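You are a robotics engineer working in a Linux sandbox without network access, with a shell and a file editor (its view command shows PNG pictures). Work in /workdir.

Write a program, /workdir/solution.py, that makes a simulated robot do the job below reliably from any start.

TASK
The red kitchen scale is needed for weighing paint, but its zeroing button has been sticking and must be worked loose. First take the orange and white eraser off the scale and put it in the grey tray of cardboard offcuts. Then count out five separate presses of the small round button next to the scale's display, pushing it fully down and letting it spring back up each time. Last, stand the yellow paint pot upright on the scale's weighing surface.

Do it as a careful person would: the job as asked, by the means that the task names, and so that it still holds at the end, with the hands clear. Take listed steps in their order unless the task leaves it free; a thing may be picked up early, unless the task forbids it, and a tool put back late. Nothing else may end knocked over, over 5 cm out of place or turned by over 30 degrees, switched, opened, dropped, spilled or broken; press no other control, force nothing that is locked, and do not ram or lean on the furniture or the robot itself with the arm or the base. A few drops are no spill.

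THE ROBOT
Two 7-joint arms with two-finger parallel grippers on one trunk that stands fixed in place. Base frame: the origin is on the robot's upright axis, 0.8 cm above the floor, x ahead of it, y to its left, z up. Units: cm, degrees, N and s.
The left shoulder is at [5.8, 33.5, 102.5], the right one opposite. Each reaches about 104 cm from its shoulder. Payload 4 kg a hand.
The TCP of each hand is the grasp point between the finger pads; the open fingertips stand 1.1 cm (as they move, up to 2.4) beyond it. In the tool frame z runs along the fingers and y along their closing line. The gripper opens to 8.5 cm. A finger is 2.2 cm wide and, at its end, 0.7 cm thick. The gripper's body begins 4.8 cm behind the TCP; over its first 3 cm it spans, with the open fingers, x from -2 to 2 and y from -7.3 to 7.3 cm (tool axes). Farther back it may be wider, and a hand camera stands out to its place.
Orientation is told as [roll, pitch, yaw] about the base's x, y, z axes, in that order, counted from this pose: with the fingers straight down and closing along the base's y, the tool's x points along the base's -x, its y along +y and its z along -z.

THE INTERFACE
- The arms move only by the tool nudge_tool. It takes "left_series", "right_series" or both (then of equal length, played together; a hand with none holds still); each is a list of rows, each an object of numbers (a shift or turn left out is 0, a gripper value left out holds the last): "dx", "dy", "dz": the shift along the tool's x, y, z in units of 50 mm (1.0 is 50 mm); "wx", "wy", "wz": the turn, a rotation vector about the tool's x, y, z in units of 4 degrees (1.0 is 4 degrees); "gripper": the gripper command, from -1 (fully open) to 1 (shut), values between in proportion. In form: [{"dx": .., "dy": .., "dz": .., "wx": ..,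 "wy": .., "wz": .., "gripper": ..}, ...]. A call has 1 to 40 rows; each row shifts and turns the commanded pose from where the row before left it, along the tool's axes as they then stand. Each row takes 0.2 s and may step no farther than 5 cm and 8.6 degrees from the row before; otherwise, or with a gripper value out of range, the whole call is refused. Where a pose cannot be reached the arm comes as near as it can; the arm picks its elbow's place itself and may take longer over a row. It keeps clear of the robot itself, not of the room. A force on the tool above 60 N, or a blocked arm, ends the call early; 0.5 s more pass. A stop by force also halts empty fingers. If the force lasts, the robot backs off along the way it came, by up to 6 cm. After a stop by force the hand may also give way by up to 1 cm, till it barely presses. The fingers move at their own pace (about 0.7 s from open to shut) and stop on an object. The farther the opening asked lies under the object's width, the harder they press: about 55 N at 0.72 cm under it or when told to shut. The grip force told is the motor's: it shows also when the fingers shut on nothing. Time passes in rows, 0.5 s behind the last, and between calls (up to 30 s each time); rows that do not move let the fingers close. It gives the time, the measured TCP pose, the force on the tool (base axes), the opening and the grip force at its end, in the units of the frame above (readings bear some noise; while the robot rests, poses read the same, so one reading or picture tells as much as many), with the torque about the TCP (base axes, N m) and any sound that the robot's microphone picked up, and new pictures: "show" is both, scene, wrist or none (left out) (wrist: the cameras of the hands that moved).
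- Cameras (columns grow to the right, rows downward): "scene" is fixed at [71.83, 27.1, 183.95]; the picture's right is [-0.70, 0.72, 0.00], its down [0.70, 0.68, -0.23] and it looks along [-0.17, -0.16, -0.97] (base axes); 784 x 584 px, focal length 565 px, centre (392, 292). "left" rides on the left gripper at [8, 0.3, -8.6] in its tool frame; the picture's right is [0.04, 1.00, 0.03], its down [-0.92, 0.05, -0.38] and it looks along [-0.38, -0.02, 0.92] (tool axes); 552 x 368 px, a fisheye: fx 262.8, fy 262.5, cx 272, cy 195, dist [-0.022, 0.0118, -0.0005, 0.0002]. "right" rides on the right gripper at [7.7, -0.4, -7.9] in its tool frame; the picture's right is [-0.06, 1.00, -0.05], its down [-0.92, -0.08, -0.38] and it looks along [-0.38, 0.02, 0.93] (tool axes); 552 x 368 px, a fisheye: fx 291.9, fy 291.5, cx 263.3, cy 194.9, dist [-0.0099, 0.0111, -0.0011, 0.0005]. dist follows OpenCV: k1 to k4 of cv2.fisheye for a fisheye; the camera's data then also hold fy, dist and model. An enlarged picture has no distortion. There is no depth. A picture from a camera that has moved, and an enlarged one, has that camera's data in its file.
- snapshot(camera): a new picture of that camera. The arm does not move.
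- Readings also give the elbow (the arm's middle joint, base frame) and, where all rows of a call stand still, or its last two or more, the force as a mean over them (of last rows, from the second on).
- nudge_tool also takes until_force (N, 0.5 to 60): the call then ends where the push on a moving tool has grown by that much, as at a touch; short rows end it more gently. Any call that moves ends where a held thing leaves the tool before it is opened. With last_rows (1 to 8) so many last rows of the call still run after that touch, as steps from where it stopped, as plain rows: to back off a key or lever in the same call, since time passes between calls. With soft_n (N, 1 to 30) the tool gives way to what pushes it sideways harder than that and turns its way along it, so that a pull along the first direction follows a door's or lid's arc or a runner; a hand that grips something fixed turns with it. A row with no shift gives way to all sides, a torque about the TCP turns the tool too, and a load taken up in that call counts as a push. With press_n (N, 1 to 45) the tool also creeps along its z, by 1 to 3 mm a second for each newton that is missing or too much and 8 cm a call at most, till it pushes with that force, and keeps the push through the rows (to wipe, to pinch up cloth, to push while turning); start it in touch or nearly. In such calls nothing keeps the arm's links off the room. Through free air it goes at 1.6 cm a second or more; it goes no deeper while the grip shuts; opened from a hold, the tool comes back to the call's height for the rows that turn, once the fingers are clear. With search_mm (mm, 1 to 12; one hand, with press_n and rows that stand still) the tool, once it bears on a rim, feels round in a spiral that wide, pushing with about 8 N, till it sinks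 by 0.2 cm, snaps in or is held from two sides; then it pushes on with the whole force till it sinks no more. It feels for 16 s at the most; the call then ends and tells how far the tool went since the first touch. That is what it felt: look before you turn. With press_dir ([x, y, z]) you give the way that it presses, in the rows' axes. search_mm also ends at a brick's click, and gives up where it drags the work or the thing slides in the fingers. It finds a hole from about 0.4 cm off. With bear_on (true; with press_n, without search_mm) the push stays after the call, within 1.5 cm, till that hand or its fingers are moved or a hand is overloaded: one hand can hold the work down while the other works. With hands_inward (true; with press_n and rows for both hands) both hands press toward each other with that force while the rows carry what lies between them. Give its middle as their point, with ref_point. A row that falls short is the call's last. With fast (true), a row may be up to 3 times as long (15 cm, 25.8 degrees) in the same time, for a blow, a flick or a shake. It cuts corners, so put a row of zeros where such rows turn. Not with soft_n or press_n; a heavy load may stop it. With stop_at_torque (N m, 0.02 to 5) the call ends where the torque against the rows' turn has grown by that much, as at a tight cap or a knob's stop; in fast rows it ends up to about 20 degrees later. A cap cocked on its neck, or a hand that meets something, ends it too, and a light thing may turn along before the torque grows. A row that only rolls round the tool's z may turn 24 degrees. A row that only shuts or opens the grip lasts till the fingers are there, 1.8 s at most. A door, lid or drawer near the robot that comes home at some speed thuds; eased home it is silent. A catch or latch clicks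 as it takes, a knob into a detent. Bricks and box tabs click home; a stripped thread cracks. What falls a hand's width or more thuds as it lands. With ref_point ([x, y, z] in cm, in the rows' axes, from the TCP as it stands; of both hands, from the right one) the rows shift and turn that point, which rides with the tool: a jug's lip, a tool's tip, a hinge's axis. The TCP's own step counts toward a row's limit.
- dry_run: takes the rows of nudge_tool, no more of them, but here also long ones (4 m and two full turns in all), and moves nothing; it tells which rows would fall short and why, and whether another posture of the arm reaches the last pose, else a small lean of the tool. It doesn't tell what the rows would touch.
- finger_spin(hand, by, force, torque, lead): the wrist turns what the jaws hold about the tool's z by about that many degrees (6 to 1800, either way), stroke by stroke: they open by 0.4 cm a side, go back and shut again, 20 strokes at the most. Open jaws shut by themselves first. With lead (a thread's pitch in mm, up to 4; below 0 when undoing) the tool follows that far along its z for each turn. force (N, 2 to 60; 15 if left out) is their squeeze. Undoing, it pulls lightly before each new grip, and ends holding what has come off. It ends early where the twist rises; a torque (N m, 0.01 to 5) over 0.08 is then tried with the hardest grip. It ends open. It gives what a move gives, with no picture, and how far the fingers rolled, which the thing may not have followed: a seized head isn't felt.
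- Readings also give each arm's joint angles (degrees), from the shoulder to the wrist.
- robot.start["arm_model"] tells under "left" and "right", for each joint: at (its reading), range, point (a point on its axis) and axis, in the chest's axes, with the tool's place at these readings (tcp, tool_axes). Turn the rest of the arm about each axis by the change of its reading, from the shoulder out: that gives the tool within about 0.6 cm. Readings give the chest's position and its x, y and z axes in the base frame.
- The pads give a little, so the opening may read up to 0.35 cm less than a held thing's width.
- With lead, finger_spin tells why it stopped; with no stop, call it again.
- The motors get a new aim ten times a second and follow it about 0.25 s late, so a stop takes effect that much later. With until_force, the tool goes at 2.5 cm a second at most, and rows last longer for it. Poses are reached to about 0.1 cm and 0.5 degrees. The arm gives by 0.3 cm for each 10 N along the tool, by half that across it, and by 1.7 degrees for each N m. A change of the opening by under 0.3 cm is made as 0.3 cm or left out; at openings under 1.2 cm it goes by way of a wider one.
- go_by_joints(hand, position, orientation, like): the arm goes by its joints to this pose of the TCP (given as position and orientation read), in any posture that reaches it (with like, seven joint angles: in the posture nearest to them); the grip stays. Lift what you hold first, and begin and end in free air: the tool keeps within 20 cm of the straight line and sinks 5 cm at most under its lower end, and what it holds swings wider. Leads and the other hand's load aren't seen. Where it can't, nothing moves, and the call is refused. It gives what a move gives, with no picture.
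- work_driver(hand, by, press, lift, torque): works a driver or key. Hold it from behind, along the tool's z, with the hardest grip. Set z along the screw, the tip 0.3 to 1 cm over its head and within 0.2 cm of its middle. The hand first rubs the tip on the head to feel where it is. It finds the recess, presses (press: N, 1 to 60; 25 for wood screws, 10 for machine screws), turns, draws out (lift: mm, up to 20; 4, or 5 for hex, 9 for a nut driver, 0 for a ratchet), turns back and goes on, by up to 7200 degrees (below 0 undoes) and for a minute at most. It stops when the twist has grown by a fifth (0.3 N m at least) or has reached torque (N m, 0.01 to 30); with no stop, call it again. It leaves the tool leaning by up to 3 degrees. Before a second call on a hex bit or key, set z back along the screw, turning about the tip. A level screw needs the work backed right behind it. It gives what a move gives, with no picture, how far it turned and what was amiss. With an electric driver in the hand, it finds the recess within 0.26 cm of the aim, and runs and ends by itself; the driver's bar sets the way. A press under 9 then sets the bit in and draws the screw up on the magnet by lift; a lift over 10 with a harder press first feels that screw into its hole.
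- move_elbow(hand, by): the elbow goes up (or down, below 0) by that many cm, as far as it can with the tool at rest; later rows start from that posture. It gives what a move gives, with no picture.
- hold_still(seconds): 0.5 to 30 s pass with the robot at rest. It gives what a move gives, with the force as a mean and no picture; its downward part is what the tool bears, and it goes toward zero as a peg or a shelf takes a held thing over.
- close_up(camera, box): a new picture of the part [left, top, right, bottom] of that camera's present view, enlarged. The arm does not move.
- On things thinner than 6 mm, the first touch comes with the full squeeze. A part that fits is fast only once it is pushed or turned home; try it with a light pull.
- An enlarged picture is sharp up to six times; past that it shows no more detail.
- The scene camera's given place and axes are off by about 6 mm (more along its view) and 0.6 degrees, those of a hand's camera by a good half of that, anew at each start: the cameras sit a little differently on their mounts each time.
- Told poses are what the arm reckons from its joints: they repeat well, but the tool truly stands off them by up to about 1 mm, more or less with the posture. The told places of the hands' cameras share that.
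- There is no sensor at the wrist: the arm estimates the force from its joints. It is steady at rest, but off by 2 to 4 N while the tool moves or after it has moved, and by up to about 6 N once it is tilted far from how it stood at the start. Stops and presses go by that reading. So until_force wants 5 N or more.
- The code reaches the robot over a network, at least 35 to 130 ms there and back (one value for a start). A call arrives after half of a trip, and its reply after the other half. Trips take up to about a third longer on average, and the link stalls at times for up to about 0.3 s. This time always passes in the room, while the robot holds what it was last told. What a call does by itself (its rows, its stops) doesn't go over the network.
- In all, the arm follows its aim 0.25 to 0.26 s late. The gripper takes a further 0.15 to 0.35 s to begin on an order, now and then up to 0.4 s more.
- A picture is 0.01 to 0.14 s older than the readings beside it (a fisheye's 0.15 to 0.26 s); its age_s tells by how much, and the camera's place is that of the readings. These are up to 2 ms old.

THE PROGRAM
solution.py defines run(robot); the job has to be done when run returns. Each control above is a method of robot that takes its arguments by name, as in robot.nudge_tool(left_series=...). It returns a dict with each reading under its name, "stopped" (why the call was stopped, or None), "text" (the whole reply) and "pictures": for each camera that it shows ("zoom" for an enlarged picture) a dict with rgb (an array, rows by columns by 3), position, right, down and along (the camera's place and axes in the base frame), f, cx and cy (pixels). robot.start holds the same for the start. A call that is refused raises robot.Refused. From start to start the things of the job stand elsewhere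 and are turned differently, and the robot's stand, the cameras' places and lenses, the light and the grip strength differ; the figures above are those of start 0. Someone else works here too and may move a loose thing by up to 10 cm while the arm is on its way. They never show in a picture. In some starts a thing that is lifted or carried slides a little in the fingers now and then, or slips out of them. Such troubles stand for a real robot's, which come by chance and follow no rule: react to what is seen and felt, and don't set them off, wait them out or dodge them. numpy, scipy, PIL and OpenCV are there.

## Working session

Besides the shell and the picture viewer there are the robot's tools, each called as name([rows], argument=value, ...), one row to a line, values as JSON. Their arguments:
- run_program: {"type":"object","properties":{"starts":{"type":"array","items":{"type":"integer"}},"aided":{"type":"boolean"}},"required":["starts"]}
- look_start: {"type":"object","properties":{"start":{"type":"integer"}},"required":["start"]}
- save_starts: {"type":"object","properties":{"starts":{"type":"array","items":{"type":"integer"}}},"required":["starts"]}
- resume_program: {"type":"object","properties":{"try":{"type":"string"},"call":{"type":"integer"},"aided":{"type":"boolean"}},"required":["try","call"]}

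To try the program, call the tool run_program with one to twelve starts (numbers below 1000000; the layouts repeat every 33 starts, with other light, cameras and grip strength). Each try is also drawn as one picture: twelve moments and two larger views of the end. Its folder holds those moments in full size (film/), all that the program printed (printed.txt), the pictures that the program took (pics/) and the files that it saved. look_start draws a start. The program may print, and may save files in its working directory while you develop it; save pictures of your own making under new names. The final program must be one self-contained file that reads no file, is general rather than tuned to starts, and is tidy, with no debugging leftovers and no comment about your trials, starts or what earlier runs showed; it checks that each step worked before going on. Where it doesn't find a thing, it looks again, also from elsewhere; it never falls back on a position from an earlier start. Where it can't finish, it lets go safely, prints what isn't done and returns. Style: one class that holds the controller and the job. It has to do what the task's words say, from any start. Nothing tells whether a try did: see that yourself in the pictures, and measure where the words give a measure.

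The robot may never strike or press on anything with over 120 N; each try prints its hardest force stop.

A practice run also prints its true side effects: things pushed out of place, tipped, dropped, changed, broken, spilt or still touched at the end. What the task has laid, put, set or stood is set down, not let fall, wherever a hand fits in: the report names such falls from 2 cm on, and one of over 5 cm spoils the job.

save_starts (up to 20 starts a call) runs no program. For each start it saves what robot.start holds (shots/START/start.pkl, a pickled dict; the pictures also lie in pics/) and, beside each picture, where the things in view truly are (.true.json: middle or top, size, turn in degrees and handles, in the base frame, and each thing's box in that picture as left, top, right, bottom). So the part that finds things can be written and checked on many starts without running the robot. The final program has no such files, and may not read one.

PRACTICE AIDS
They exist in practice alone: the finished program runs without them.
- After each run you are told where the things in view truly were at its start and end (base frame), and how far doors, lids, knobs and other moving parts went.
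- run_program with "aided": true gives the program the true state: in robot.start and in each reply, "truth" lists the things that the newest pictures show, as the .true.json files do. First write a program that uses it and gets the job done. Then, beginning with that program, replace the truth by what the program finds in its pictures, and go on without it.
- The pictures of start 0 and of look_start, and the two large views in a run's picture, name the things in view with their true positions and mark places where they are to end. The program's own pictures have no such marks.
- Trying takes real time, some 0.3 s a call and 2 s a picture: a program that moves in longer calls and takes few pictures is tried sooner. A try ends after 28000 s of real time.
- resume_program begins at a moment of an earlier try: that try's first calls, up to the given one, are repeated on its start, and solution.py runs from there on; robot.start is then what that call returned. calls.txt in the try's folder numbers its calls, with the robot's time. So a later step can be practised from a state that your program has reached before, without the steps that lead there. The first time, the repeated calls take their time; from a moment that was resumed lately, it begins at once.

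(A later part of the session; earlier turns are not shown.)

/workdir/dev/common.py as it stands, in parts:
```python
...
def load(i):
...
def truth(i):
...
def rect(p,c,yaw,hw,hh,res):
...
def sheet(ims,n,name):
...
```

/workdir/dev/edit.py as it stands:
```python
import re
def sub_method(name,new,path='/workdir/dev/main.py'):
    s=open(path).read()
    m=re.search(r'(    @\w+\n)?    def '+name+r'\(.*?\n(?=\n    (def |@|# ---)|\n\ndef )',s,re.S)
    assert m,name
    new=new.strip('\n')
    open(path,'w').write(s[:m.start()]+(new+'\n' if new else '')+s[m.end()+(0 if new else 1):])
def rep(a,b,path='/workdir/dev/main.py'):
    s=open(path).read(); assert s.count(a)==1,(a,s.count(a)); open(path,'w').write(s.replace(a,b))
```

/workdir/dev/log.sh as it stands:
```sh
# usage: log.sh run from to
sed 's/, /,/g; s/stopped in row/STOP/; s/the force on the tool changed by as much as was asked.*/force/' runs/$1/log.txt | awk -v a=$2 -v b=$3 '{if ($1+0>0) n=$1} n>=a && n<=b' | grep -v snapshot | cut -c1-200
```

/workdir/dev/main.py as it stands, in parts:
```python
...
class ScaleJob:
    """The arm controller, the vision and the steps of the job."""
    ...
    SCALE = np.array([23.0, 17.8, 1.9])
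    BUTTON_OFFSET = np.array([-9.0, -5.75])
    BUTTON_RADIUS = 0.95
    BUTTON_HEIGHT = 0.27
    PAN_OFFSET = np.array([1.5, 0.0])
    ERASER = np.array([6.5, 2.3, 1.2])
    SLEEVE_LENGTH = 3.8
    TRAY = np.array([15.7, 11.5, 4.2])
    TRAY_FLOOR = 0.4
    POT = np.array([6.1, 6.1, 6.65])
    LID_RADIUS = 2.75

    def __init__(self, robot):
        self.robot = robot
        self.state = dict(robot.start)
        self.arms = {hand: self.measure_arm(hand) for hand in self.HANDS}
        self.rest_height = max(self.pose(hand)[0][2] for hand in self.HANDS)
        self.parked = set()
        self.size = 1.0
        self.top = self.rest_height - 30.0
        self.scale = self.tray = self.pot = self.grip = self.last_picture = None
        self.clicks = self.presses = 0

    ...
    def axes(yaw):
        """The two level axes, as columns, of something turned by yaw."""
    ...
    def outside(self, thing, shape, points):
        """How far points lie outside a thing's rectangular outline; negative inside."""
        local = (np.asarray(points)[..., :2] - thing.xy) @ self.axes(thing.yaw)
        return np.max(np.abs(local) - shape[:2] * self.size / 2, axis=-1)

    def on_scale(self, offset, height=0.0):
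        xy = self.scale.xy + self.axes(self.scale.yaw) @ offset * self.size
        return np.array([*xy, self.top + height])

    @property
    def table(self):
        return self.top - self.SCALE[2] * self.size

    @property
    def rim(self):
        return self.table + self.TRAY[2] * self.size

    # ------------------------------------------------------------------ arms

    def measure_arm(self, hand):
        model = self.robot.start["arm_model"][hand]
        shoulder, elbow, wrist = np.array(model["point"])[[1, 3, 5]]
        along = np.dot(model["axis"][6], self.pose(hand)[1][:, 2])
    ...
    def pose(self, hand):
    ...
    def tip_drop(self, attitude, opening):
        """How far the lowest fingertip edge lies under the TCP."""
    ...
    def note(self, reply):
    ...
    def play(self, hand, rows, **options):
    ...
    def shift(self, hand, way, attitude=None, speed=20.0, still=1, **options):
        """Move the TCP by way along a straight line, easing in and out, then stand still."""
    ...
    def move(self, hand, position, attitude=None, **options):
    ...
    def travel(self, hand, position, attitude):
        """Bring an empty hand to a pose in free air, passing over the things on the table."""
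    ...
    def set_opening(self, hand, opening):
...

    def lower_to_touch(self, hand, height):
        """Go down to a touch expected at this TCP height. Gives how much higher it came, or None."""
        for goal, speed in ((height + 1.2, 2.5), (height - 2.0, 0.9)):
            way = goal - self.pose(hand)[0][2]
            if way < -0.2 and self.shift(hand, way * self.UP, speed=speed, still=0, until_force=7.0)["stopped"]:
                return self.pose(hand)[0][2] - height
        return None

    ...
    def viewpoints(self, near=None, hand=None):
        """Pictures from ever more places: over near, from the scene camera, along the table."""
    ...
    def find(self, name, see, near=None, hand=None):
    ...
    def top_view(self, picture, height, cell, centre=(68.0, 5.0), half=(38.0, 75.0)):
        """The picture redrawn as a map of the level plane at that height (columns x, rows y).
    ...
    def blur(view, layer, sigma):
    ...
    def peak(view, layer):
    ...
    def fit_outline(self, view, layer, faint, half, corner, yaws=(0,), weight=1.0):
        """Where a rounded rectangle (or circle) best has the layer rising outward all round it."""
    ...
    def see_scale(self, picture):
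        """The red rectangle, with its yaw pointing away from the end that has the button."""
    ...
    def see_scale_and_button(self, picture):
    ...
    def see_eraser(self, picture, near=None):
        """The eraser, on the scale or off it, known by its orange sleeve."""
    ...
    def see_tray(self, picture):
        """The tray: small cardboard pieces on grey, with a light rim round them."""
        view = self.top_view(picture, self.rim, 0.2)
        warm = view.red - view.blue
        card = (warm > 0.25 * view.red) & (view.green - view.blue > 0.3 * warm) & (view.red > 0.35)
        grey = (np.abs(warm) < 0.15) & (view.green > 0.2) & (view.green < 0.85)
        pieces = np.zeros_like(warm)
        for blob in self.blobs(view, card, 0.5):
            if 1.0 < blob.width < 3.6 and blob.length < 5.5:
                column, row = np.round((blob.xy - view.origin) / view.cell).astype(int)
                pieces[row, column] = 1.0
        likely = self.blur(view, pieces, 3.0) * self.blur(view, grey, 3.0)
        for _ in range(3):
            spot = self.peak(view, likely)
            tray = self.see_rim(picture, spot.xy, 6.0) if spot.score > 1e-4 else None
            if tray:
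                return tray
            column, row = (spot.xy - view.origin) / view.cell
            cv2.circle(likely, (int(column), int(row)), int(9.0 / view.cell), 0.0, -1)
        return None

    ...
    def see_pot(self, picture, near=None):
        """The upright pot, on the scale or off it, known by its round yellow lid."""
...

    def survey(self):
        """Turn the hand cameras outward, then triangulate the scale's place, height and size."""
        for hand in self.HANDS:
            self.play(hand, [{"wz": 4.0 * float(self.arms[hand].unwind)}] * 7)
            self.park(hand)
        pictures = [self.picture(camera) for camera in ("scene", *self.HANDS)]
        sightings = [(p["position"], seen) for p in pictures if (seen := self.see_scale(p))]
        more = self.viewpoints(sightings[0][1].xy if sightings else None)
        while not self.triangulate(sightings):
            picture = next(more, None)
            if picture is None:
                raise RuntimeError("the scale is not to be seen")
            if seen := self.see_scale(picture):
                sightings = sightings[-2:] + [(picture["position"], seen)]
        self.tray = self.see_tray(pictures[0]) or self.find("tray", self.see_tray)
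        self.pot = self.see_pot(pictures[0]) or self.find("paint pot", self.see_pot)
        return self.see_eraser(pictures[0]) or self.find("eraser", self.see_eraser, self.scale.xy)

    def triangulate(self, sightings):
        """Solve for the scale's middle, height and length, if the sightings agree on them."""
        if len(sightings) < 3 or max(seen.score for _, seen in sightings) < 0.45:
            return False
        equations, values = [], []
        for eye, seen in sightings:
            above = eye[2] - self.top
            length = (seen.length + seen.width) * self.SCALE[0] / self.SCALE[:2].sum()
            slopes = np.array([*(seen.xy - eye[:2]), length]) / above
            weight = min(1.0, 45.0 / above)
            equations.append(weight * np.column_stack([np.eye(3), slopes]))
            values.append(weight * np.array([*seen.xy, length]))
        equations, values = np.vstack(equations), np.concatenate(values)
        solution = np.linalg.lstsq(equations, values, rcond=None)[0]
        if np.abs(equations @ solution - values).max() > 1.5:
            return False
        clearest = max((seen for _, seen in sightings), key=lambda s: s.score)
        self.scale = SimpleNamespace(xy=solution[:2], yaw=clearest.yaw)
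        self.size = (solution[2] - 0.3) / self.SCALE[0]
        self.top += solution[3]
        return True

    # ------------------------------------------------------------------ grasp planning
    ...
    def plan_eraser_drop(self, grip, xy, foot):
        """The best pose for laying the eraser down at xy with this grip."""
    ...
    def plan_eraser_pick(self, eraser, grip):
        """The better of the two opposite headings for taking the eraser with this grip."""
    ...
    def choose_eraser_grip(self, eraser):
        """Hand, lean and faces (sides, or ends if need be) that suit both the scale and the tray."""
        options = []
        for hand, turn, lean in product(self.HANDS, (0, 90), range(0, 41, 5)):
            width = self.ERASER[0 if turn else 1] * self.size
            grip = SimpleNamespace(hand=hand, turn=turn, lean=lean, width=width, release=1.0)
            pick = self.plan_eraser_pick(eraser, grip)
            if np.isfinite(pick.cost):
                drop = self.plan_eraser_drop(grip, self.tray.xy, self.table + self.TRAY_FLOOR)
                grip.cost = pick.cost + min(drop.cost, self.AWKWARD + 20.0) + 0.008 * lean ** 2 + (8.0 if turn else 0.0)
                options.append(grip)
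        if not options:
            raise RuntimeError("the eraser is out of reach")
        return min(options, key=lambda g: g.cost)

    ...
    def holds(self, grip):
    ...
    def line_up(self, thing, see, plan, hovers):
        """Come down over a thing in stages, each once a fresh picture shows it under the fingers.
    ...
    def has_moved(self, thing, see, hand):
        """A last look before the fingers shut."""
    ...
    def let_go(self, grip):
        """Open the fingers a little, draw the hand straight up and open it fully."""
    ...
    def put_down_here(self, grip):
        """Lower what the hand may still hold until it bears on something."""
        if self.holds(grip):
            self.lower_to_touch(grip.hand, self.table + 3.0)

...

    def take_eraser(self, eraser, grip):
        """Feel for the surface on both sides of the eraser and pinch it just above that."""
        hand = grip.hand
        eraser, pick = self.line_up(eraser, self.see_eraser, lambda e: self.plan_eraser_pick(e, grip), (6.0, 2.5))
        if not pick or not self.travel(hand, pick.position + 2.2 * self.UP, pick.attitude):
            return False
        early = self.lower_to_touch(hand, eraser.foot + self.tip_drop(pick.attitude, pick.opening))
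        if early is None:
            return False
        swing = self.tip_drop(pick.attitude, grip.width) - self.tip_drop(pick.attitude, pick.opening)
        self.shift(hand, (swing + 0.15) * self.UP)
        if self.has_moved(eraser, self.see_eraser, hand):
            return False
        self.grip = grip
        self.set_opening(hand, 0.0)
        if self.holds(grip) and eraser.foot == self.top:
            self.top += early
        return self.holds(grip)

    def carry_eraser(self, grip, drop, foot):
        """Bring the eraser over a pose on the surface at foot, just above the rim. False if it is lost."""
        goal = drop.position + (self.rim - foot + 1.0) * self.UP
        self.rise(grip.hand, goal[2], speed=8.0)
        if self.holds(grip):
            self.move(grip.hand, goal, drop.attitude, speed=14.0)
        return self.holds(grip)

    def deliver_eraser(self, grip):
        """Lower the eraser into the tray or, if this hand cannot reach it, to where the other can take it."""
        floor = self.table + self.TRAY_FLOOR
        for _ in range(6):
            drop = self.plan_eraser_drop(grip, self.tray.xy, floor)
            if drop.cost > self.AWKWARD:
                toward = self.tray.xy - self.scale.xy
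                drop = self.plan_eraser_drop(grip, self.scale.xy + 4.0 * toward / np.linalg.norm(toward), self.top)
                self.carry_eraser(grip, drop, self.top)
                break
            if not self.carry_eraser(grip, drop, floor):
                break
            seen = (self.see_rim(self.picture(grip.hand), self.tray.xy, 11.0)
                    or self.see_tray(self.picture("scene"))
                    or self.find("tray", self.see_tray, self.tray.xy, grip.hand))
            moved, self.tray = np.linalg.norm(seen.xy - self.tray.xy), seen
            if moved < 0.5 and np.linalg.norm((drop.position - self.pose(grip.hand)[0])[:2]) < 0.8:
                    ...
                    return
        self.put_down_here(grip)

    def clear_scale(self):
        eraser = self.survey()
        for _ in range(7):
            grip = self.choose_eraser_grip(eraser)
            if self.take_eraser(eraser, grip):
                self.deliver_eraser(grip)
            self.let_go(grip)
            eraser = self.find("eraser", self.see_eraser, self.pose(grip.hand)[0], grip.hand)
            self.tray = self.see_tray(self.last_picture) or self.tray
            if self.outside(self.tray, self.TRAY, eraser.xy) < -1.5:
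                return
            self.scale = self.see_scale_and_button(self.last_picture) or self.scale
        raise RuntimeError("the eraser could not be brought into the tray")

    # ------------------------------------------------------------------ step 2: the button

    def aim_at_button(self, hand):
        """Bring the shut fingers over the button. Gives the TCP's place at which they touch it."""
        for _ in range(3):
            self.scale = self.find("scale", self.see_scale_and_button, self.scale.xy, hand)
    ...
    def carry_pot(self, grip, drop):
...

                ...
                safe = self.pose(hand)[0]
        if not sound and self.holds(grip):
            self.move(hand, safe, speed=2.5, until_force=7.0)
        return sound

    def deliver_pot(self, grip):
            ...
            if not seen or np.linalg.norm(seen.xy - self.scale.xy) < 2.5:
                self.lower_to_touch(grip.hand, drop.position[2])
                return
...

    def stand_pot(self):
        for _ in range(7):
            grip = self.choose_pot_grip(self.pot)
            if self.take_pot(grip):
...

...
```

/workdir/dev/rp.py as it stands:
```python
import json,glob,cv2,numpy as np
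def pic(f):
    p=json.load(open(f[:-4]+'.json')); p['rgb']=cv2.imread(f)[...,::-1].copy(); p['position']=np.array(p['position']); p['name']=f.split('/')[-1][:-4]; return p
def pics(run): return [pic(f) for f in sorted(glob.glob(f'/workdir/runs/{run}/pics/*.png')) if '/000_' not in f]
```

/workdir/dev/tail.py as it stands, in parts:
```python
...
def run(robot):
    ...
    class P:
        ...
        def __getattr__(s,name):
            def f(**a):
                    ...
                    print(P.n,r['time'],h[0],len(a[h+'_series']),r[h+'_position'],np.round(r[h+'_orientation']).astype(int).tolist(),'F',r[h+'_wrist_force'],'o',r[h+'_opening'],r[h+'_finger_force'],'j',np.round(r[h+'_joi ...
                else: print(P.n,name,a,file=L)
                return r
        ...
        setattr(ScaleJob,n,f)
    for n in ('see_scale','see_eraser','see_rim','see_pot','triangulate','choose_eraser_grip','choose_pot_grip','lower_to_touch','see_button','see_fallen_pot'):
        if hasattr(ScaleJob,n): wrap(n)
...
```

```bash
cd /workdir && sh dev/log.sh 008_start3 0 11 | cut -c1-170; cat > /tmp/r.py <<'E'
import sys; sys.path.insert(0,'dev')
from common import *
from main import *
from rp import *
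s,_=load(3);T=truth(3); j=ScaleJob(SimpleNamespace(start=s)); P=pics('008_start3')
import re
m=re.search(r'triangulate True ([\d.]+) ([\d.]+)',open('runs/008_start3/log.txt').read()); j.top=float(m[1]); j.size=float(m[2])/23
ims=[]
for p in (P[0],P[7]):
    view=j.top_view(p,j.rim,0.16,(64.5,32.2),(15.5,15.5)); light=np.log(view.green+view.blue+.3)
    half=(j.TRAY[:2]/2-.4)*j.size
    for g in (.88,.91,.94,.97,1,1.03,1.06,1.09,1.12):
        f=j.fit_outline(view,light,.25,half*g,1.,range(-90,90,3)); print(p['name'],g,np.round(f.xy,1),f.yaw,round(f.score,2))
    ims.append(rect(p,[64.5,32.2,j.rim],90,12,12,.06))
sheet(ims,2,'dev/w.png')
E
python3 /tmp/r.py
```

```text
1 2.3 l 7 [41.56,19.65,115.25] [0,0,112] F [1.6,0.7,-2.1] o 8.52 0.0 j [78,-8,95,57]
2 4.9 l 10 [42.1,33.53,115.19] [0,35,155] F [-0.8,1.1,0.2] o 8.52 0.3 j [110,5,56,20]
3 7.4 r 7 [35.38,-12.72,115.0] [0,0,-112] F [0.1,0.1,1.7] o 8.52 0.1 j [82,-5,93,39]
4 9.9 r 10 [41.98,-33.52,115.37] [0,35,-155] F [1.3,0.6,-1.3] o 8.52 0.1 j [110,12,57,12]
   > see_scale {xy=[74.83,-6.73] yaw=-7.13 length=22.97 width=17.76 fill=0.88 score=0.78}
   > see_scale None
   > see_scale {xy=[73.33,-7.49] yaw=-7.13 length=22.25 width=17.17 fill=0.87 score=0.38}
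   > triangulate False 85.23 23.00 None
8 13.7 r 13 [70.51,-8.38,104.84] [0,17,-159] F [-1.0,-2.0,1.4] o 8.52 0.0 j [46,-42,82,18]
   > see_scale {xy=[74.92,-5.86] yaw=-7.13 length=21.63 width=16.72 fill=0.75 score=0.81}
   > triangulate True 82.89 23.12 {xy=[74.92,-6.02] yaw=-7.13}
   > see_rim {xy=[66.74,30.02] yaw=-88 score=0.51}
   > see_pot {xy=[72.6,-32.4] yaw=0 score=0.85 foot=80.98}
   > see_eraser {xy=[68.89,0.91] yaw=50.19 length=3.72 width=2.38 fill=0.87 score=0.39 foot=82.89}
   > choose_eraser_grip {hand=left turn=90 lean=10 width=6.53 release=1.00 cost=11.22}
10 17.7 r 13 [42.01,-33.6,115.25] [0,35,-155] F [0.7,1.6,0.9] o 8.52 0.1 j [110,9,56,16]
11 21.1 l 14 [68.83,1.04,94.93] [0,10,140] F [1.0,2.2,0.3] o 8.52 0.0 j [41,-41,82,28]
006_scene 0.88 [61.5 30.9] -87 0.43
006_scene 0.91 [61.6 30.6] -87 0.43
006_scene 0.94 [67.1 30.6] -87 0.47
006_scene 0.97 [66.9 30.5] -87 0.48
006_scene 1 [66.8 30.1] -87 0.52
006_scene 1.03 [64.4 31.9] 3 0.74
006_scene 1.06 [64.7 32.1] 3 0.56
006_scene 1.09 [66.3 29.5] -87 0.4
006_scene 1.12 [65.2 31.6] 3 0.43
029_left 0.88 [67.4 32.1] -87 0.49
029_left 0.91 [67.1 31.9] -87 0.47
029_left 0.94 [65.  33.5] 3 0.47
029_left 0.97 [64.7 33.5] 3 0.42
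029_left 1 [66.8 31.1] -87 0.41
029_left 1.03 [66.6 30.9] -87 0.41
029_left 1.06 [66.4 30.6] -87 0.42
029_left 1.09 [66.4 30.5] -87 0.37
029_left 1.12 [63.6 32.4] 3 0.35
```

View /workdir/dev/w.png

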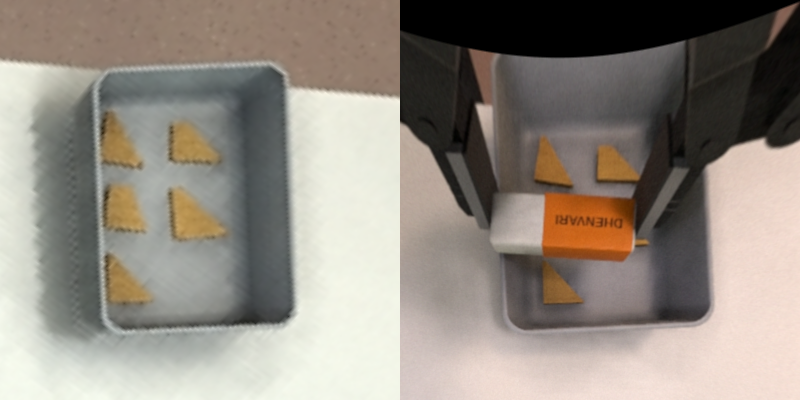

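```bash
cd /workdir && sh dev/log.sh 008_start7 9 20 | cut -c1-130; cat > /tmp/r.py <<'E'
import sys,re; sys.path.insert(0,'dev')
from common import *
from main import *
from rp import *
rng=np.random.default_rng(0); N=[]
for d in sorted(glob.glob('runs/00[68]_*')):
    i=int(d.split('start')[1]); s,_=load(i); T=truth(i); j=ScaleJob(SimpleNamespace(start=s))
    S=T['kitchen scale']; j.top=S['foot_top_z'][1]; j.size=S['size'][1]/23; R=T['offcut tray']; c=np.array(R['centre'][:2])
    P=[p for p in pics(d[5:]) if np.linalg.norm(p['position'][:2]-c)<9 and p['position'][2]<j.rim+17]
    if not P: continue
    p=P[0]
    def test(xy,yaw):
        view=j.top_view(p,j.rim,0.16,xy,(12,12)); light=np.log(view.green+view.blue+.3)
        w=cv2.circle(np.zeros_like(light),(75,75),8,1.0,-1)
        fs=[(j.fit_outline(view,light,.25,j.TRAY[:2]/2*j.size*g,1.,yaw+np.array([-2,0,2]),w).score,g) for g in np.arange(.84,1.15,.03)]
        return max(fs)
    a=test(c,R['yaw']); neg=[]
    for k in range(10):
        t=rng.uniform(0,6.3); neg.append(test(c+rng.uniform(3.5,10)*np.array([np.cos(t),np.sin(t)]),R['yaw']+rng.normal()*8)[0])
    N+=neg; print(i,np.round(a,2),round(max(neg),2),end=' | ')
print(np.percentile(N,[50,75,90,95]))
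E
python3 /tmp/r.py
```

```text
9 15.2 l 13 [63.63,3.93,91.69] [0,0,-162] F [-0.2,0.2,0.0] o 4.64 0.0 j [47,-22,83,-35]
10 16.2 l 2 [63.75,3.97,88.2] [0,0,-162] F [0.7,1.1,0.5] o 4.64 0.0 j [51,-23,78,-34]
   > see_eraser {xy=[63.46,4.6] yaw=18.43 length=4.04 width=2.47 fill=0.86 score=0.35 foot=79.69}
12 17.4 l 2 [63.5,4.56,84.72] [0,0,-162] F [0.6,1.1,0.6] o 4.64 0.1 j [55,-23,72,-32]
   > see_eraser None
14 18.9 l 2 [63.48,4.58,84.81] [0,0,-162] F [0.6,1.0,0.6] o 5.63 0.0 j [55,-23,72,-32]
15 20.6 l 6 [63.46,4.6,91.93] [0,0,-162] F [0.0,0.9,-1.6] o 5.63 0.2 j [49,-21,82,-34]
16 22.1 l 2 [63.49,4.61,91.83] [0,0,-162] F [0.4,0.3,-1.2] o 8.51 0.0 j [49,-21,82,-34]
17 24.5 l 9 [60.78,5.86,99.76] [0,12,153] F [0.1,1.1,0.1] o 8.51 0.0 j [69,-13,66,10]
   > see_eraser {xy=[62.64,-0.9] yaw=18.43 length=3.77 width=2.30 fill=0.89 score=0.39 foot=79.69}
   > see_rim {xy=[74.18,51.22] yaw=-35 score=0.41}
   > see_scale {xy=[67.87,-0.55] yaw=-10.18 length=23.29 width=18.03 fill=0.85 score=0.83}
   > choose_eraser_grip {hand=left turn=0 lean=10 width=2.23 release=1.00 cost=3.11}
19 26.7 l 2 [60.8,5.86,99.73] [0,12,153] F [0.2,1.0,0.0] o 4.64 0.1 j [69,-13,66,10]
20 28.9 l 8 [62.56,-0.93,91.82] [0,10,-161] F [-0.1,2.1,-0.2] o 4.64 0.1 j [54,-17,72,-42]
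1 [0.47 0.87] 0.19 | 12 [0.6  1.02] 0.28 | 15 [0.62 0.96] 0.21 | 17 [0.68 0.99] 0.26 | 32 [0.64 0.96] 0.16 | 5 [0.64 0.93] 0.33 | 2 [0.59 0.96] 0.22 | 3 [0.39 0.93] 0.22 | 4 [0.51 0.96] 0.28 | 5 [0.64 0.93] 0.19 | 6 [0.57 0.93] 0.24 | 7 [0.59 0.99] 0.21 | 8 [0.58 0.93] 0.22 | 9 [0.6 0.9] 0.29 | [0.1404219  0.18046755 0.21549091 0.22670759]
```

```bash
cd /workdir && grep -c "def carry_pot" dev/main.py && cp dev/main.py dev/main_v2.py && cat > /tmp/e.py <<'E'
import sys; sys.path.insert(0,'/workdir/dev')
from edit import *
rep('''    TRAY_FLOOR = 0.4
''','''    TRAY_FILL = 0.8
''')
rep('''        self.top = self.rest_height - 30.0
''','''        self.top = self.rest_height - 30.0
        self.spans = []
''')
sub_method('park','''
    def parking(self, hand):
        """A pose beside the work, with the camera facing it and the upper arm well off the upright."""
        side = np.sign(self.arms[hand].shoulder[1])
        return np.array([51.0, 37.0 * side, self.rest_height]), self.attitude(-52.0 * side, 50.0)

    def park(self, *hands):
        for hand in hands:
            if hand not in self.parked:
                self.travel(hand, *self.parking(hand))
                self.parked.add(hand)

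    def unwind(self, hand):
        """Park a hand in a posture that has all joints far from their ends."""
        position, attitude = self.parking(hand)
        orientation = Rotation.from_matrix(attitude @ self.DOWN).as_euler("xyz", degrees=True)
        posture = [-45.0 * float(np.sign(position[1])), 20.0, 0.0, 90.0, 0.0, 70.0, 0.0]
        try:
            self.note(self.robot.go_by_joints(hand=hand, position=position.tolist(),
                                              orientation=orientation.tolist(), like=posture))
        except self.robot.Refused:
            self.play(hand, [{"wz": 4.0 * float(self.arms[hand].unwind)}] * 7)
        self.park(hand)
''')
rep('''        for goal, speed in ((height + 1.2, 2.5), (height - 2.0, 0.9)):''','''        for goal, speed in ((height + 1.2, 2.5), (height - beyond, 0.9)):''')
rep('''    def lower_to_touch(self, hand, height):
        """Go down to a touch expected at this TCP height. Gives how much higher it came, or None."""''',
'''    def lower_to_touch(self, hand, height, beyond):
        """Go down to a touch expected at this TCP height, or at most that far beyond it.

        Gives how much higher the touch came, or None without one.
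        """''')
sub_method('fit_outline','''
    def fit_outline(self, view, layer, faint, half, corner, yaws=(0,), grows=(0.9, 0.95, 1.0, 1.05, 1.1), weight=1.0):
        """Where a rounded rectangle (or circle) best has the layer rising outward all round it.

        Several sizes are tried, since a camera's distance is not known exactly.
        """
        slope_y, slope_x = np.gradient(self.blur(view, layer, max(0.7 * view.cell, 0.07)), view.cell)
        strength = np.hypot(slope_x, slope_y) + faint
        span = int((np.hypot(*half) * max(grows) + 0.5) / view.cell)
        grid = np.stack(np.meshgrid(*[np.arange(-span, span + 1) * view.cell] * 2), axis=-1)
        fits = []
        for yaw, grow in product(yaws, grows):
            beyond = np.maximum(np.abs(grid @ self.axes(yaw)) / grow - half + corner, 0.0)
            distance = (np.hypot(beyond[..., 0], beyond[..., 1]) - corner) * grow
            band = np.exp(-np.minimum((distance / (0.06 + 0.04 * corner)) ** 2, 30.0))
            out_y, out_x = np.float32(np.gradient(distance, view.cell) * band / band.sum())
            score = cv2.filter2D(slope_x / strength, -1, out_x) + cv2.filter2D(slope_y / strength, -1, out_y)
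            fits.append(self.peak(view, score * weight))
            fits[-1].yaw = yaw
        return max(fits, key=lambda fit: fit.score)
''')
sub_method('see_rim','''
    def see_rim(self, picture, near):
        """The whole edge from the tray's dark walls to the lighter things round them."""
        view = self.top_view(picture, self.rim, 0.16, near, (15.5, 15.5))
        rough = self.fit_rim(view, range(-90, 90, 3), (0.91, 0.94, 0.97, 1.0))
        tray = self.fit_rim(view, rough.yaw + np.arange(-3, 4), np.arange(0.88, 1.04, 0.015))
        return tray if tray.score > 0.57 else None

    def fit_rim(self, view, yaws, grows, weight=1.0):
        light = np.log(view.green + view.blue + 0.3)
        return self.fit_outline(view, light, 0.25, self.TRAY[:2] * self.size / 2, 1.0, yaws, grows, weight)

    def tray_in_place(self, picture):
        """Whether the parts of the rim that show past the fingers are where the tray was last seen."""
        view = self.top_view(picture, self.rim, 0.16, self.tray.xy, (12.0, 12.0))
        middle = len(view.red) // 2
        close = cv2.circle(np.zeros_like(view.red), (middle, middle), int(1.4 / view.cell), 1.0, -1)
        fit = self.fit_rim(view, self.tray.yaw + np.array([-2, 0, 2]), np.arange(0.84, 1.15, 0.03), close)
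        return fit.score > 0.3
''')
rep("self.see_rim(picture, spot.xy, 6.0) if","self.see_rim(picture, spot.xy) if")
sub_method('survey','''
    def survey(self):
        """Triangulate the scale's place, height and size, then find the other things."""
        for hand in self.HANDS:
            self.unwind(hand)
        pictures = [self.picture(camera) for camera in ("scene", *self.HANDS)]
        sightings = [(p["position"], seen) for p in pictures if (seen := self.see_scale(p))]
        more = self.viewpoints(sightings[0][1].xy if sightings else None)
        while not self.triangulate(sightings):
            picture = next(more, None)
            if picture is None:
                raise RuntimeError("the scale is not to be seen")
            if seen := self.see_scale(picture):
                sightings = sightings[-2:] + [(picture["position"], seen)]
        self.tray = self.see_tray(pictures[0]) or self.find("tray", self.see_tray)
        self.pot = self.see_pot(pictures[0]) or self.find("paint pot", self.see_pot)
        return self.see_eraser(pictures[0]) or self.find("eraser", self.see_eraser, self.scale.xy)
''')
rep('''        equations, values = [], []
''','''        equations, values, self.spans = [], [], []
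''')
rep('''            values.append(weight * np.array([*seen.xy, length]))
''','''            values.append(weight * np.array([*seen.xy, length]))
            self.spans.append((eye[2], length / above))
''')
rep('''        self.size = (solution[2] - 0.3) / self.SCALE[0]
        self.top += solution[3]
        return True
''','''        self.correct_height(solution[3])
        return True

    def correct_height(self, by):
        """Move the scale's top, and take the size that its sightings give at that height."""
        self.top += by
        length = np.mean([span * (eye - self.top) for eye, span in self.spans])
        self.size = (length - 0.3) / self.SCALE[0]
''')
rep("self.plan_eraser_drop(grip, self.tray.xy, self.table + self.TRAY_FLOOR)","self.plan_eraser_drop(grip, self.tray.xy, self.offcuts)")
rep('''    @property
    def rim(self):''','''    @property
    def offcuts(self):
        return self.table + self.TRAY_FILL * self.size

    @property
    def rim(self):''')
rep("self.lower_to_touch(grip.hand, self.table + 3.0)","self.lower_to_touch(grip.hand, self.table + grip.height, 0.5)")
sub_method('take_eraser','''
    def take_eraser(self, eraser, grip):
        """Feel for the surface on both sides of the eraser and pinch it just above that."""
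        hand = grip.hand
        eraser, pick = self.line_up(eraser, self.see_eraser, lambda e: self.plan_eraser_pick(e, grip), (7.0, 4.5))
        if not pick or not self.travel(hand, pick.position + 4.2 * self.UP, pick.attitude):
            return False
        open_drop = self.tip_drop(pick.attitude, pick.opening)
        early = self.lower_to_touch(hand, eraser.foot + open_drop, 4.0)
        if early is None:
            return False
        if eraser.foot == self.top or abs(early) < 1.5:
            self.correct_height(early)
        grip.height = self.tip_drop(pick.attitude, grip.width) + 0.15
        self.shift(hand, (grip.height - open_drop) * self.UP)
        if self.has_moved(eraser, self.see_eraser, hand):
            return False
        self.grip = grip
        self.set_opening(hand, 0.0)
        return self.holds(grip)
''')
sub_method('deliver_eraser','''
    def deliver_eraser(self, grip, check_tray):
        """Lower the eraser to just over the offcuts, so as not to press on them.

        Where the tray has moved or is out of this hand's reach, it goes back onto the scale for a new try.
        """
        drop = self.plan_eraser_drop(grip, self.tray.xy, self.offcuts)
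        if drop.cost < self.AWKWARD and self.carry_eraser(grip, drop, self.offcuts):
            if not check_tray or self.tray_in_place(self.picture(grip.hand)):
                early = self.lower_to_touch(grip.hand, drop.position[2] + 0.25, 0.0)
                if early is None or early < 1.2:
                    return
        if self.holds(grip):
            toward = self.tray.xy - self.scale.xy
            spot = self.scale.xy + 4.0 * toward / np.linalg.norm(toward)
            self.carry_eraser(grip, self.plan_eraser_drop(grip, spot, self.top), self.top)
            self.put_down_here(grip)
''')
rep('''            self.move(grip.hand, goal, drop.attitude, speed=14.0)
        return self.holds(grip)
''','''            self.move(grip.hand, goal, drop.attitude, speed=14.0)
        return self.holds(grip) and np.linalg.norm(goal - self.pose(grip.hand)[0]) < 0.8
''')
rep('''just above the rim. False if it is lost."""''','''just above the rim. False if that failed."""''')
sub_method('clear_scale','''
    def clear_scale(self):
        eraser = self.survey()
        for attempt in range(7):
            self.tray = self.find("tray", self.see_tray, self.tray.xy)
            if self.in_tray(eraser):
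                return
            grip = self.choose_eraser_grip(eraser)
            if self.take_eraser(eraser, grip):
                self.deliver_eraser(grip, check_tray=attempt < 2)
            self.let_go(grip)
            eraser = self.find("eraser", self.see_eraser, self.pose(grip.hand)[0], grip.hand)
            self.scale = self.see_scale_and_button(self.last_picture) or self.scale
        if not self.in_tray(eraser):
            raise RuntimeError("the eraser could not be brought into the tray")

    def in_tray(self, eraser):
        return self.outside(self.tray, self.TRAY, eraser.xy) < -1.5
''')
rep('''        if not sound and self.holds(grip):
            self.move(hand, safe''','''        sound = sound and np.linalg.norm(goal - self.pose(hand)[0]) < 1.5
        if not sound and self.holds(grip):
            self.move(hand, safe''')
rep("self.lower_to_touch(grip.hand, drop.position[2])","self.lower_to_touch(grip.hand, drop.position[2], 1.0)")
rep('''        self.grip = grip
        self.set_opening(hand, grip.width - 0.8)
''','''        self.grip, grip.height = grip, pick.position[2] - self.pot.foot
        self.set_opening(hand, grip.width - 0.8)
''')
rep('''    def stand_pot(self):
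''','''    def stand_pot(self):
        self.pot = self.find("paint pot", self.see_pot, self.pot.xy)
''')
E
python3 /tmp/e.py && cat dev/vis.py
```

```text
1
import sys,time; sys.path.insert(0,'dev')
from common import *
from main import *
ids=[int(a) for a in sys.argv[1:]] or sorted(int(os.path.basename(d)) for d in glob.glob('shots/*'))
def ang(a,m): return (a+m/2)%m-m/2
for i in ids:
    s,_=load(i);T=truth(i); j=ScaleJob(SimpleNamespace(start=s)); S=T['kitchen scale']
    t0=time.time()
    sg=[(p['position'],x) for p in s['pictures'].values() if (x:=j.see_scale(p))]
    ok=j.triangulate(sg)
    o=f"{i} n{len(sg)} {ok} dz {j.top-S['foot_top_z'][1]:.2f} k {j.size-S['size'][1]/23:.3f}"
    j.top=S['foot_top_z'][1]; j.size=S['size'][1]/23; j.scale=SimpleNamespace(xy=np.array(S['centre'][:2]),yaw=S['yaw']+90)
    p=s['pictures']['scene']; sc=j.see_scale(p); off=sc.xy-j.scale.xy if sc else 0
    if sc: o+=f" S{off.round(1)} {ang(sc.yaw-j.scale.yaw,360):.0f} {sc.score:.2f}"
    for n,f in (('eraser',j.see_eraser),('offcut tray',j.see_tray),('yellow paint pot',j.see_pot)):
        x=f(p); o+=' | '+(f"{np.linalg.norm(x.xy-off-T[n]['centre'][:2]):.1f} {ang(x.yaw-T[n]['yaw'],180) if 'pot' not in n else 0:.0f} {x.score:.2f}" if x else 'NONE')
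        if n=='eraser' and x: o+=f" {x.length/j.size:.1f}x{x.width/j.size:.1f}"
    print(o,f'{time.time()-t0:.1f}s')
```

```bash
cd /workdir && cat > /tmp/e.py <<'E'
import sys; sys.path.insert(0,'/workdir/dev')
from edit import *
sub_method('in_tray','')
sub_method('clear_scale','''
    def clear_scale(self):
        eraser = self.survey()
        for attempt in range(7):
            grip = self.choose_eraser_grip(eraser)
            if self.take_eraser(eraser, grip):
                self.deliver_eraser(grip, check_tray=attempt < 3)
            self.let_go(grip)
            eraser = self.find("eraser", self.see_eraser, self.pose(grip.hand)[0], grip.hand)
            self.scale = self.see_scale_and_button(self.last_picture) or self.scale
            self.tray = self.find("tray", self.see_tray, self.tray.xy)
            if self.outside(self.tray, self.TRAY, eraser.xy) < -1.5:
                return
        raise RuntimeError("the eraser could not be brought into the tray")
''')
rep('''        self.tray = self.see_tray(pictures[0]) or self.find("tray", self.see_tray)
''','''        roughly = self.see_tray(pictures[0]) or self.find("tray", self.see_tray)
        self.tray = self.find("tray", self.see_tray, roughly.xy)
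''')
E
python3 /tmp/e.py && nproc && (for k in 0 1 2 3; do python3 dev/vis.py $(seq $((k*10)) $((k*10+9))) > /tmp/v$k.txt & done; wait; cat /tmp/v?.txt | sed 's/ True//; s/ False.*k [-0-9.]*//')
```

```text
2
0 n3 dz -0.15 k -0.006 S[-0.5  0.7] -0 0.81 | 0.1 2 0.40 3.7x2.4 | 0.1 0 0.75 | 0.2 0 0.84 3.4s
1 n3 dz -0.51 k -0.005 S[-0.  -0.7] 0 0.83 | 0.2 -0 0.42 3.8x2.4 | 0.2 -1 0.73 | 0.0 0 0.84 2.8s
2 n3 dz -0.71 k 0.010 S[-0.  -0.8] 0 0.77 | 0.3 1 0.47 3.7x2.5 | 0.6 0 0.74 | 0.6 0 0.77 3.8s
3 n2 S[-0.5 -0.4] -0 0.78 | 0.2 -1 0.39 3.6x2.3 | 0.4 -1 0.73 | 0.2 0 0.86 4.8s
4 n3 S[ 0.2 -0.8] -0 0.79 | 0.2 1 0.39 3.6x2.4 | 0.4 0 0.70 | 0.2 0 0.83 4.5s
5 n3 dz -1.00 k 0.005 S[ 0.1 -0.1] 0 0.81 | 0.3 -0 0.42 3.8x2.5 | 0.5 1 0.71 | 0.3 0 0.80 4.4s
6 n2 S[-0.6  1.6] 1 0.74 | 0.5 -1 0.23 3.7x2.6 | 0.8 0 0.76 | 0.8 0 0.86 4.1s
7 n2 S[-0.5 -0.6] -0 0.79 | 0.3 0 0.38 3.6x2.4 | 0.4 1 0.69 | 0.3 0 0.87 3.5s
8 n2 S[ 0.5 -0.7] 0 0.76 | 0.4 1 0.36 3.6x2.5 | 0.9 0 0.77 | 0.6 0 0.82 4.5s
9 n2 S[ 0.3 -0.1] 1 0.82 | 0.2 1 0.51 3.8x2.4 | 0.2 0 0.71 | 0.3 0 0.84 4.3s
10 n3 dz -0.12 k -0.008 S[0.3 0.4] -0 0.76 | 0.1 0 0.43 3.8x2.6 | 0.2 0 0.76 | 0.1 0 0.85 5.0s
11 n2 S[-0.6 -0.6] -0 0.79 | 0.3 -0 0.40 3.7x2.5 | 0.3 0 0.68 | 0.3 0 0.88 4.0s
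12 n1 S[-0.4  0.2] 1 0.83 | 0.0 -1 0.43 3.8x2.3 | 0.1 0 0.72 | 0.1 0 0.87 3.7s
13 n2 S[0.4 0.1] 0 0.82 | 0.0 -3 0.46 3.8x2.2 | 0.5 0 0.74 | 0.5 0 0.86 2.6s
14 n3 dz -1.04 k 0.013 S[0.9 1.2] 0 0.84 | 0.1 0 0.58 3.9x2.5 | 0.2 0 0.75 | 0.1 0 0.86 5.3s
15 n2 S[-0.4  0.9] -1 0.84 | 0.3 -0 0.42 3.8x2.5 | 0.2 0 0.72 | 0.2 0 0.84 3.8s
16 n3 dz 0.76 k -0.024 S[-0.7 -0.6] -0 0.79 | 0.2 1 0.45 3.7x2.4 | 0.2 -1 0.74 | 0.1 0 0.84 4.1s
17 n3 dz -0.35 k -0.006 S[ 0.1 -0.6] 1 0.82 | 0.1 0 0.41 3.7x2.4 | 0.4 0 0.73 | 0.2 0 0.83 4.2s
18 n3 dz -1.48 k 0.009 S[0.1 0.9] -1 0.80 | 0.1 0 0.44 3.6x2.4 | 0.4 0 0.73 | 0.0 0 0.84 2.4s
19 n3 dz -0.20 k -0.007 S[0.4 0.5] 0 0.72 | 0.3 0 0.36 3.6x2.4 | 0.1 0 0.70 | 0.2 0 0.80 3.3s
20 n3 dz -0.40 k -0.006 S[-0.4  0.3] -0 0.81 | 0.2 1 0.46 3.6x2.3 | 0.1 0 0.63 | 0.3 0 0.85 4.9s
21 n3 dz -0.10 k -0.019 S[-0.8 -0.1] 0 0.80 | 0.2 -0 0.43 3.8x2.4 | 0.5 0 0.70 | 0.4 0 0.81 4.2s
22 n3 dz -0.02 k -0.012 S[-1.6  0.9] 1 0.76 | 0.2 0 0.41 3.6x2.3 | 0.3 1 0.73 | 0.4 0 0.84 4.6s
23 n2 S[-0.6  0.1] -1 0.77 | 0.3 0 0.46 3.8x2.4 | 0.5 -1 0.72 | 0.2 0 0.84 4.7s
24 n3 dz -0.49 k -0.005 S[-0.1 -0.3] -0 0.84 | 0.1 -1 0.49 3.7x2.4 | 0.1 0 0.71 | 0.2 0 0.80 4.9s
25 n3 dz -0.18 k -0.015 S[-1.6  0.7] -0 0.85 | 0.2 -1 0.46 3.7x2.3 | 0.5 -1 0.72 | 0.5 0 0.80 4.4s
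26 n2 S[ 0.6 -0.1] -0 0.86 | 0.2 -1 0.52 4.0x2.7 | 0.1 0 0.71 | 0.3 0 0.89 4.0s
27 n3 dz -0.25 k -0.008 S[-0.6 -0. ] 0 0.82 | 0.1 -2 0.38 3.7x2.5 | 0.5 0 0.75 | 0.4 0 0.88 4.7s
28 n2 S[-0.2  0.5] 1 0.77 | 0.2 -1 0.40 3.8x2.6 | 0.2 1 0.77 | 0.2 0 0.83 3.4s
29 n2 S[ 0.3 -0. ] 1 0.82 | 0.2 1 0.44 3.8x2.4 | 0.6 1 0.74 | 0.4 0 0.85 1.9s
30 n3 dz -1.24 k 0.013 S[0.1 0.5] -0 0.80 | 0.3 -2 0.44 3.7x2.3 | 0.5 0 0.76 | 0.2 0 0.83 3.2s
31 n3 dz -0.15 k -0.015 S[0.1 1.1] 0 0.82 | 0.2 -1 0.43 3.7x2.4 | 0.2 0 0.75 | 0.2 0 0.83 4.6s
32 n3 dz -0.29 k 0.001 S[-0.2  1.3] -1 0.76 | 0.2 -3 0.42 3.8x2.4 | 0.7 0 0.76 | 0.2 0 0.81 4.1s
33 n3 dz -0.34 k -0.007 S[ 0.5 -0.5] -1 0.76 | 0.1 -2 0.44 3.6x2.4 | 0.5 0 0.70 | 0.3 0 0.85 5.1s
34 n2 S[-0.9  0.2] 1 0.83 | 0.1 1 0.45 3.8x2.5 | 0.3 0 0.68 | 0.3 0 0.86 2.9s
35 n3 dz -0.96 k -0.000 S[ 0.8 -0.3] -0 0.69 | 0.2 1 0.32 3.7x2.6 | 0.2 0 0.70 | 0.2 0 0.79 3.3s
36 n2 S[-0.3 -1.2] 0 0.83 | 0.1 -1 0.47 3.8x2.4 | 0.2 0 0.71 | 0.1 0 0.87 3.9s
37 n3 dz -0.04 k -0.009 S[-0.5  0.9] 0 0.76 | 0.2 1 0.38 3.7x2.5 | 0.8 1 0.68 | 0.5 0 0.84 4.4s
38 n2 S[-1.3  1.8] -0 0.81 | 0.4 -1 0.48 3.7x2.5 | 0.7 0 0.75 | 0.5 0 0.83 4.3s
39 n3 dz -0.36 k -0.003 S[ 0.4 -0.2] 0 0.80 | 0.1 -0 0.39 3.6x2.5 | 0.2 0 0.74 | 0.1 0 0.82 4.0s
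```

```bash
cd /workdir && sed -i "s/'see_button','see_fallen_pot'/'tray_in_place','has_moved','aim_at_button'/" dev/tail.py && sed -i "s/else: print(P.n,name,a,file=L)/else: print(P.n,name,a if name=='snapshot' else r[a['hand']+'_joint angles'],file=L)/" dev/tail.py && cat dev/main.py dev/tail.py > solution.py && python3 -c "import solution"
```

```text
(no output)
```

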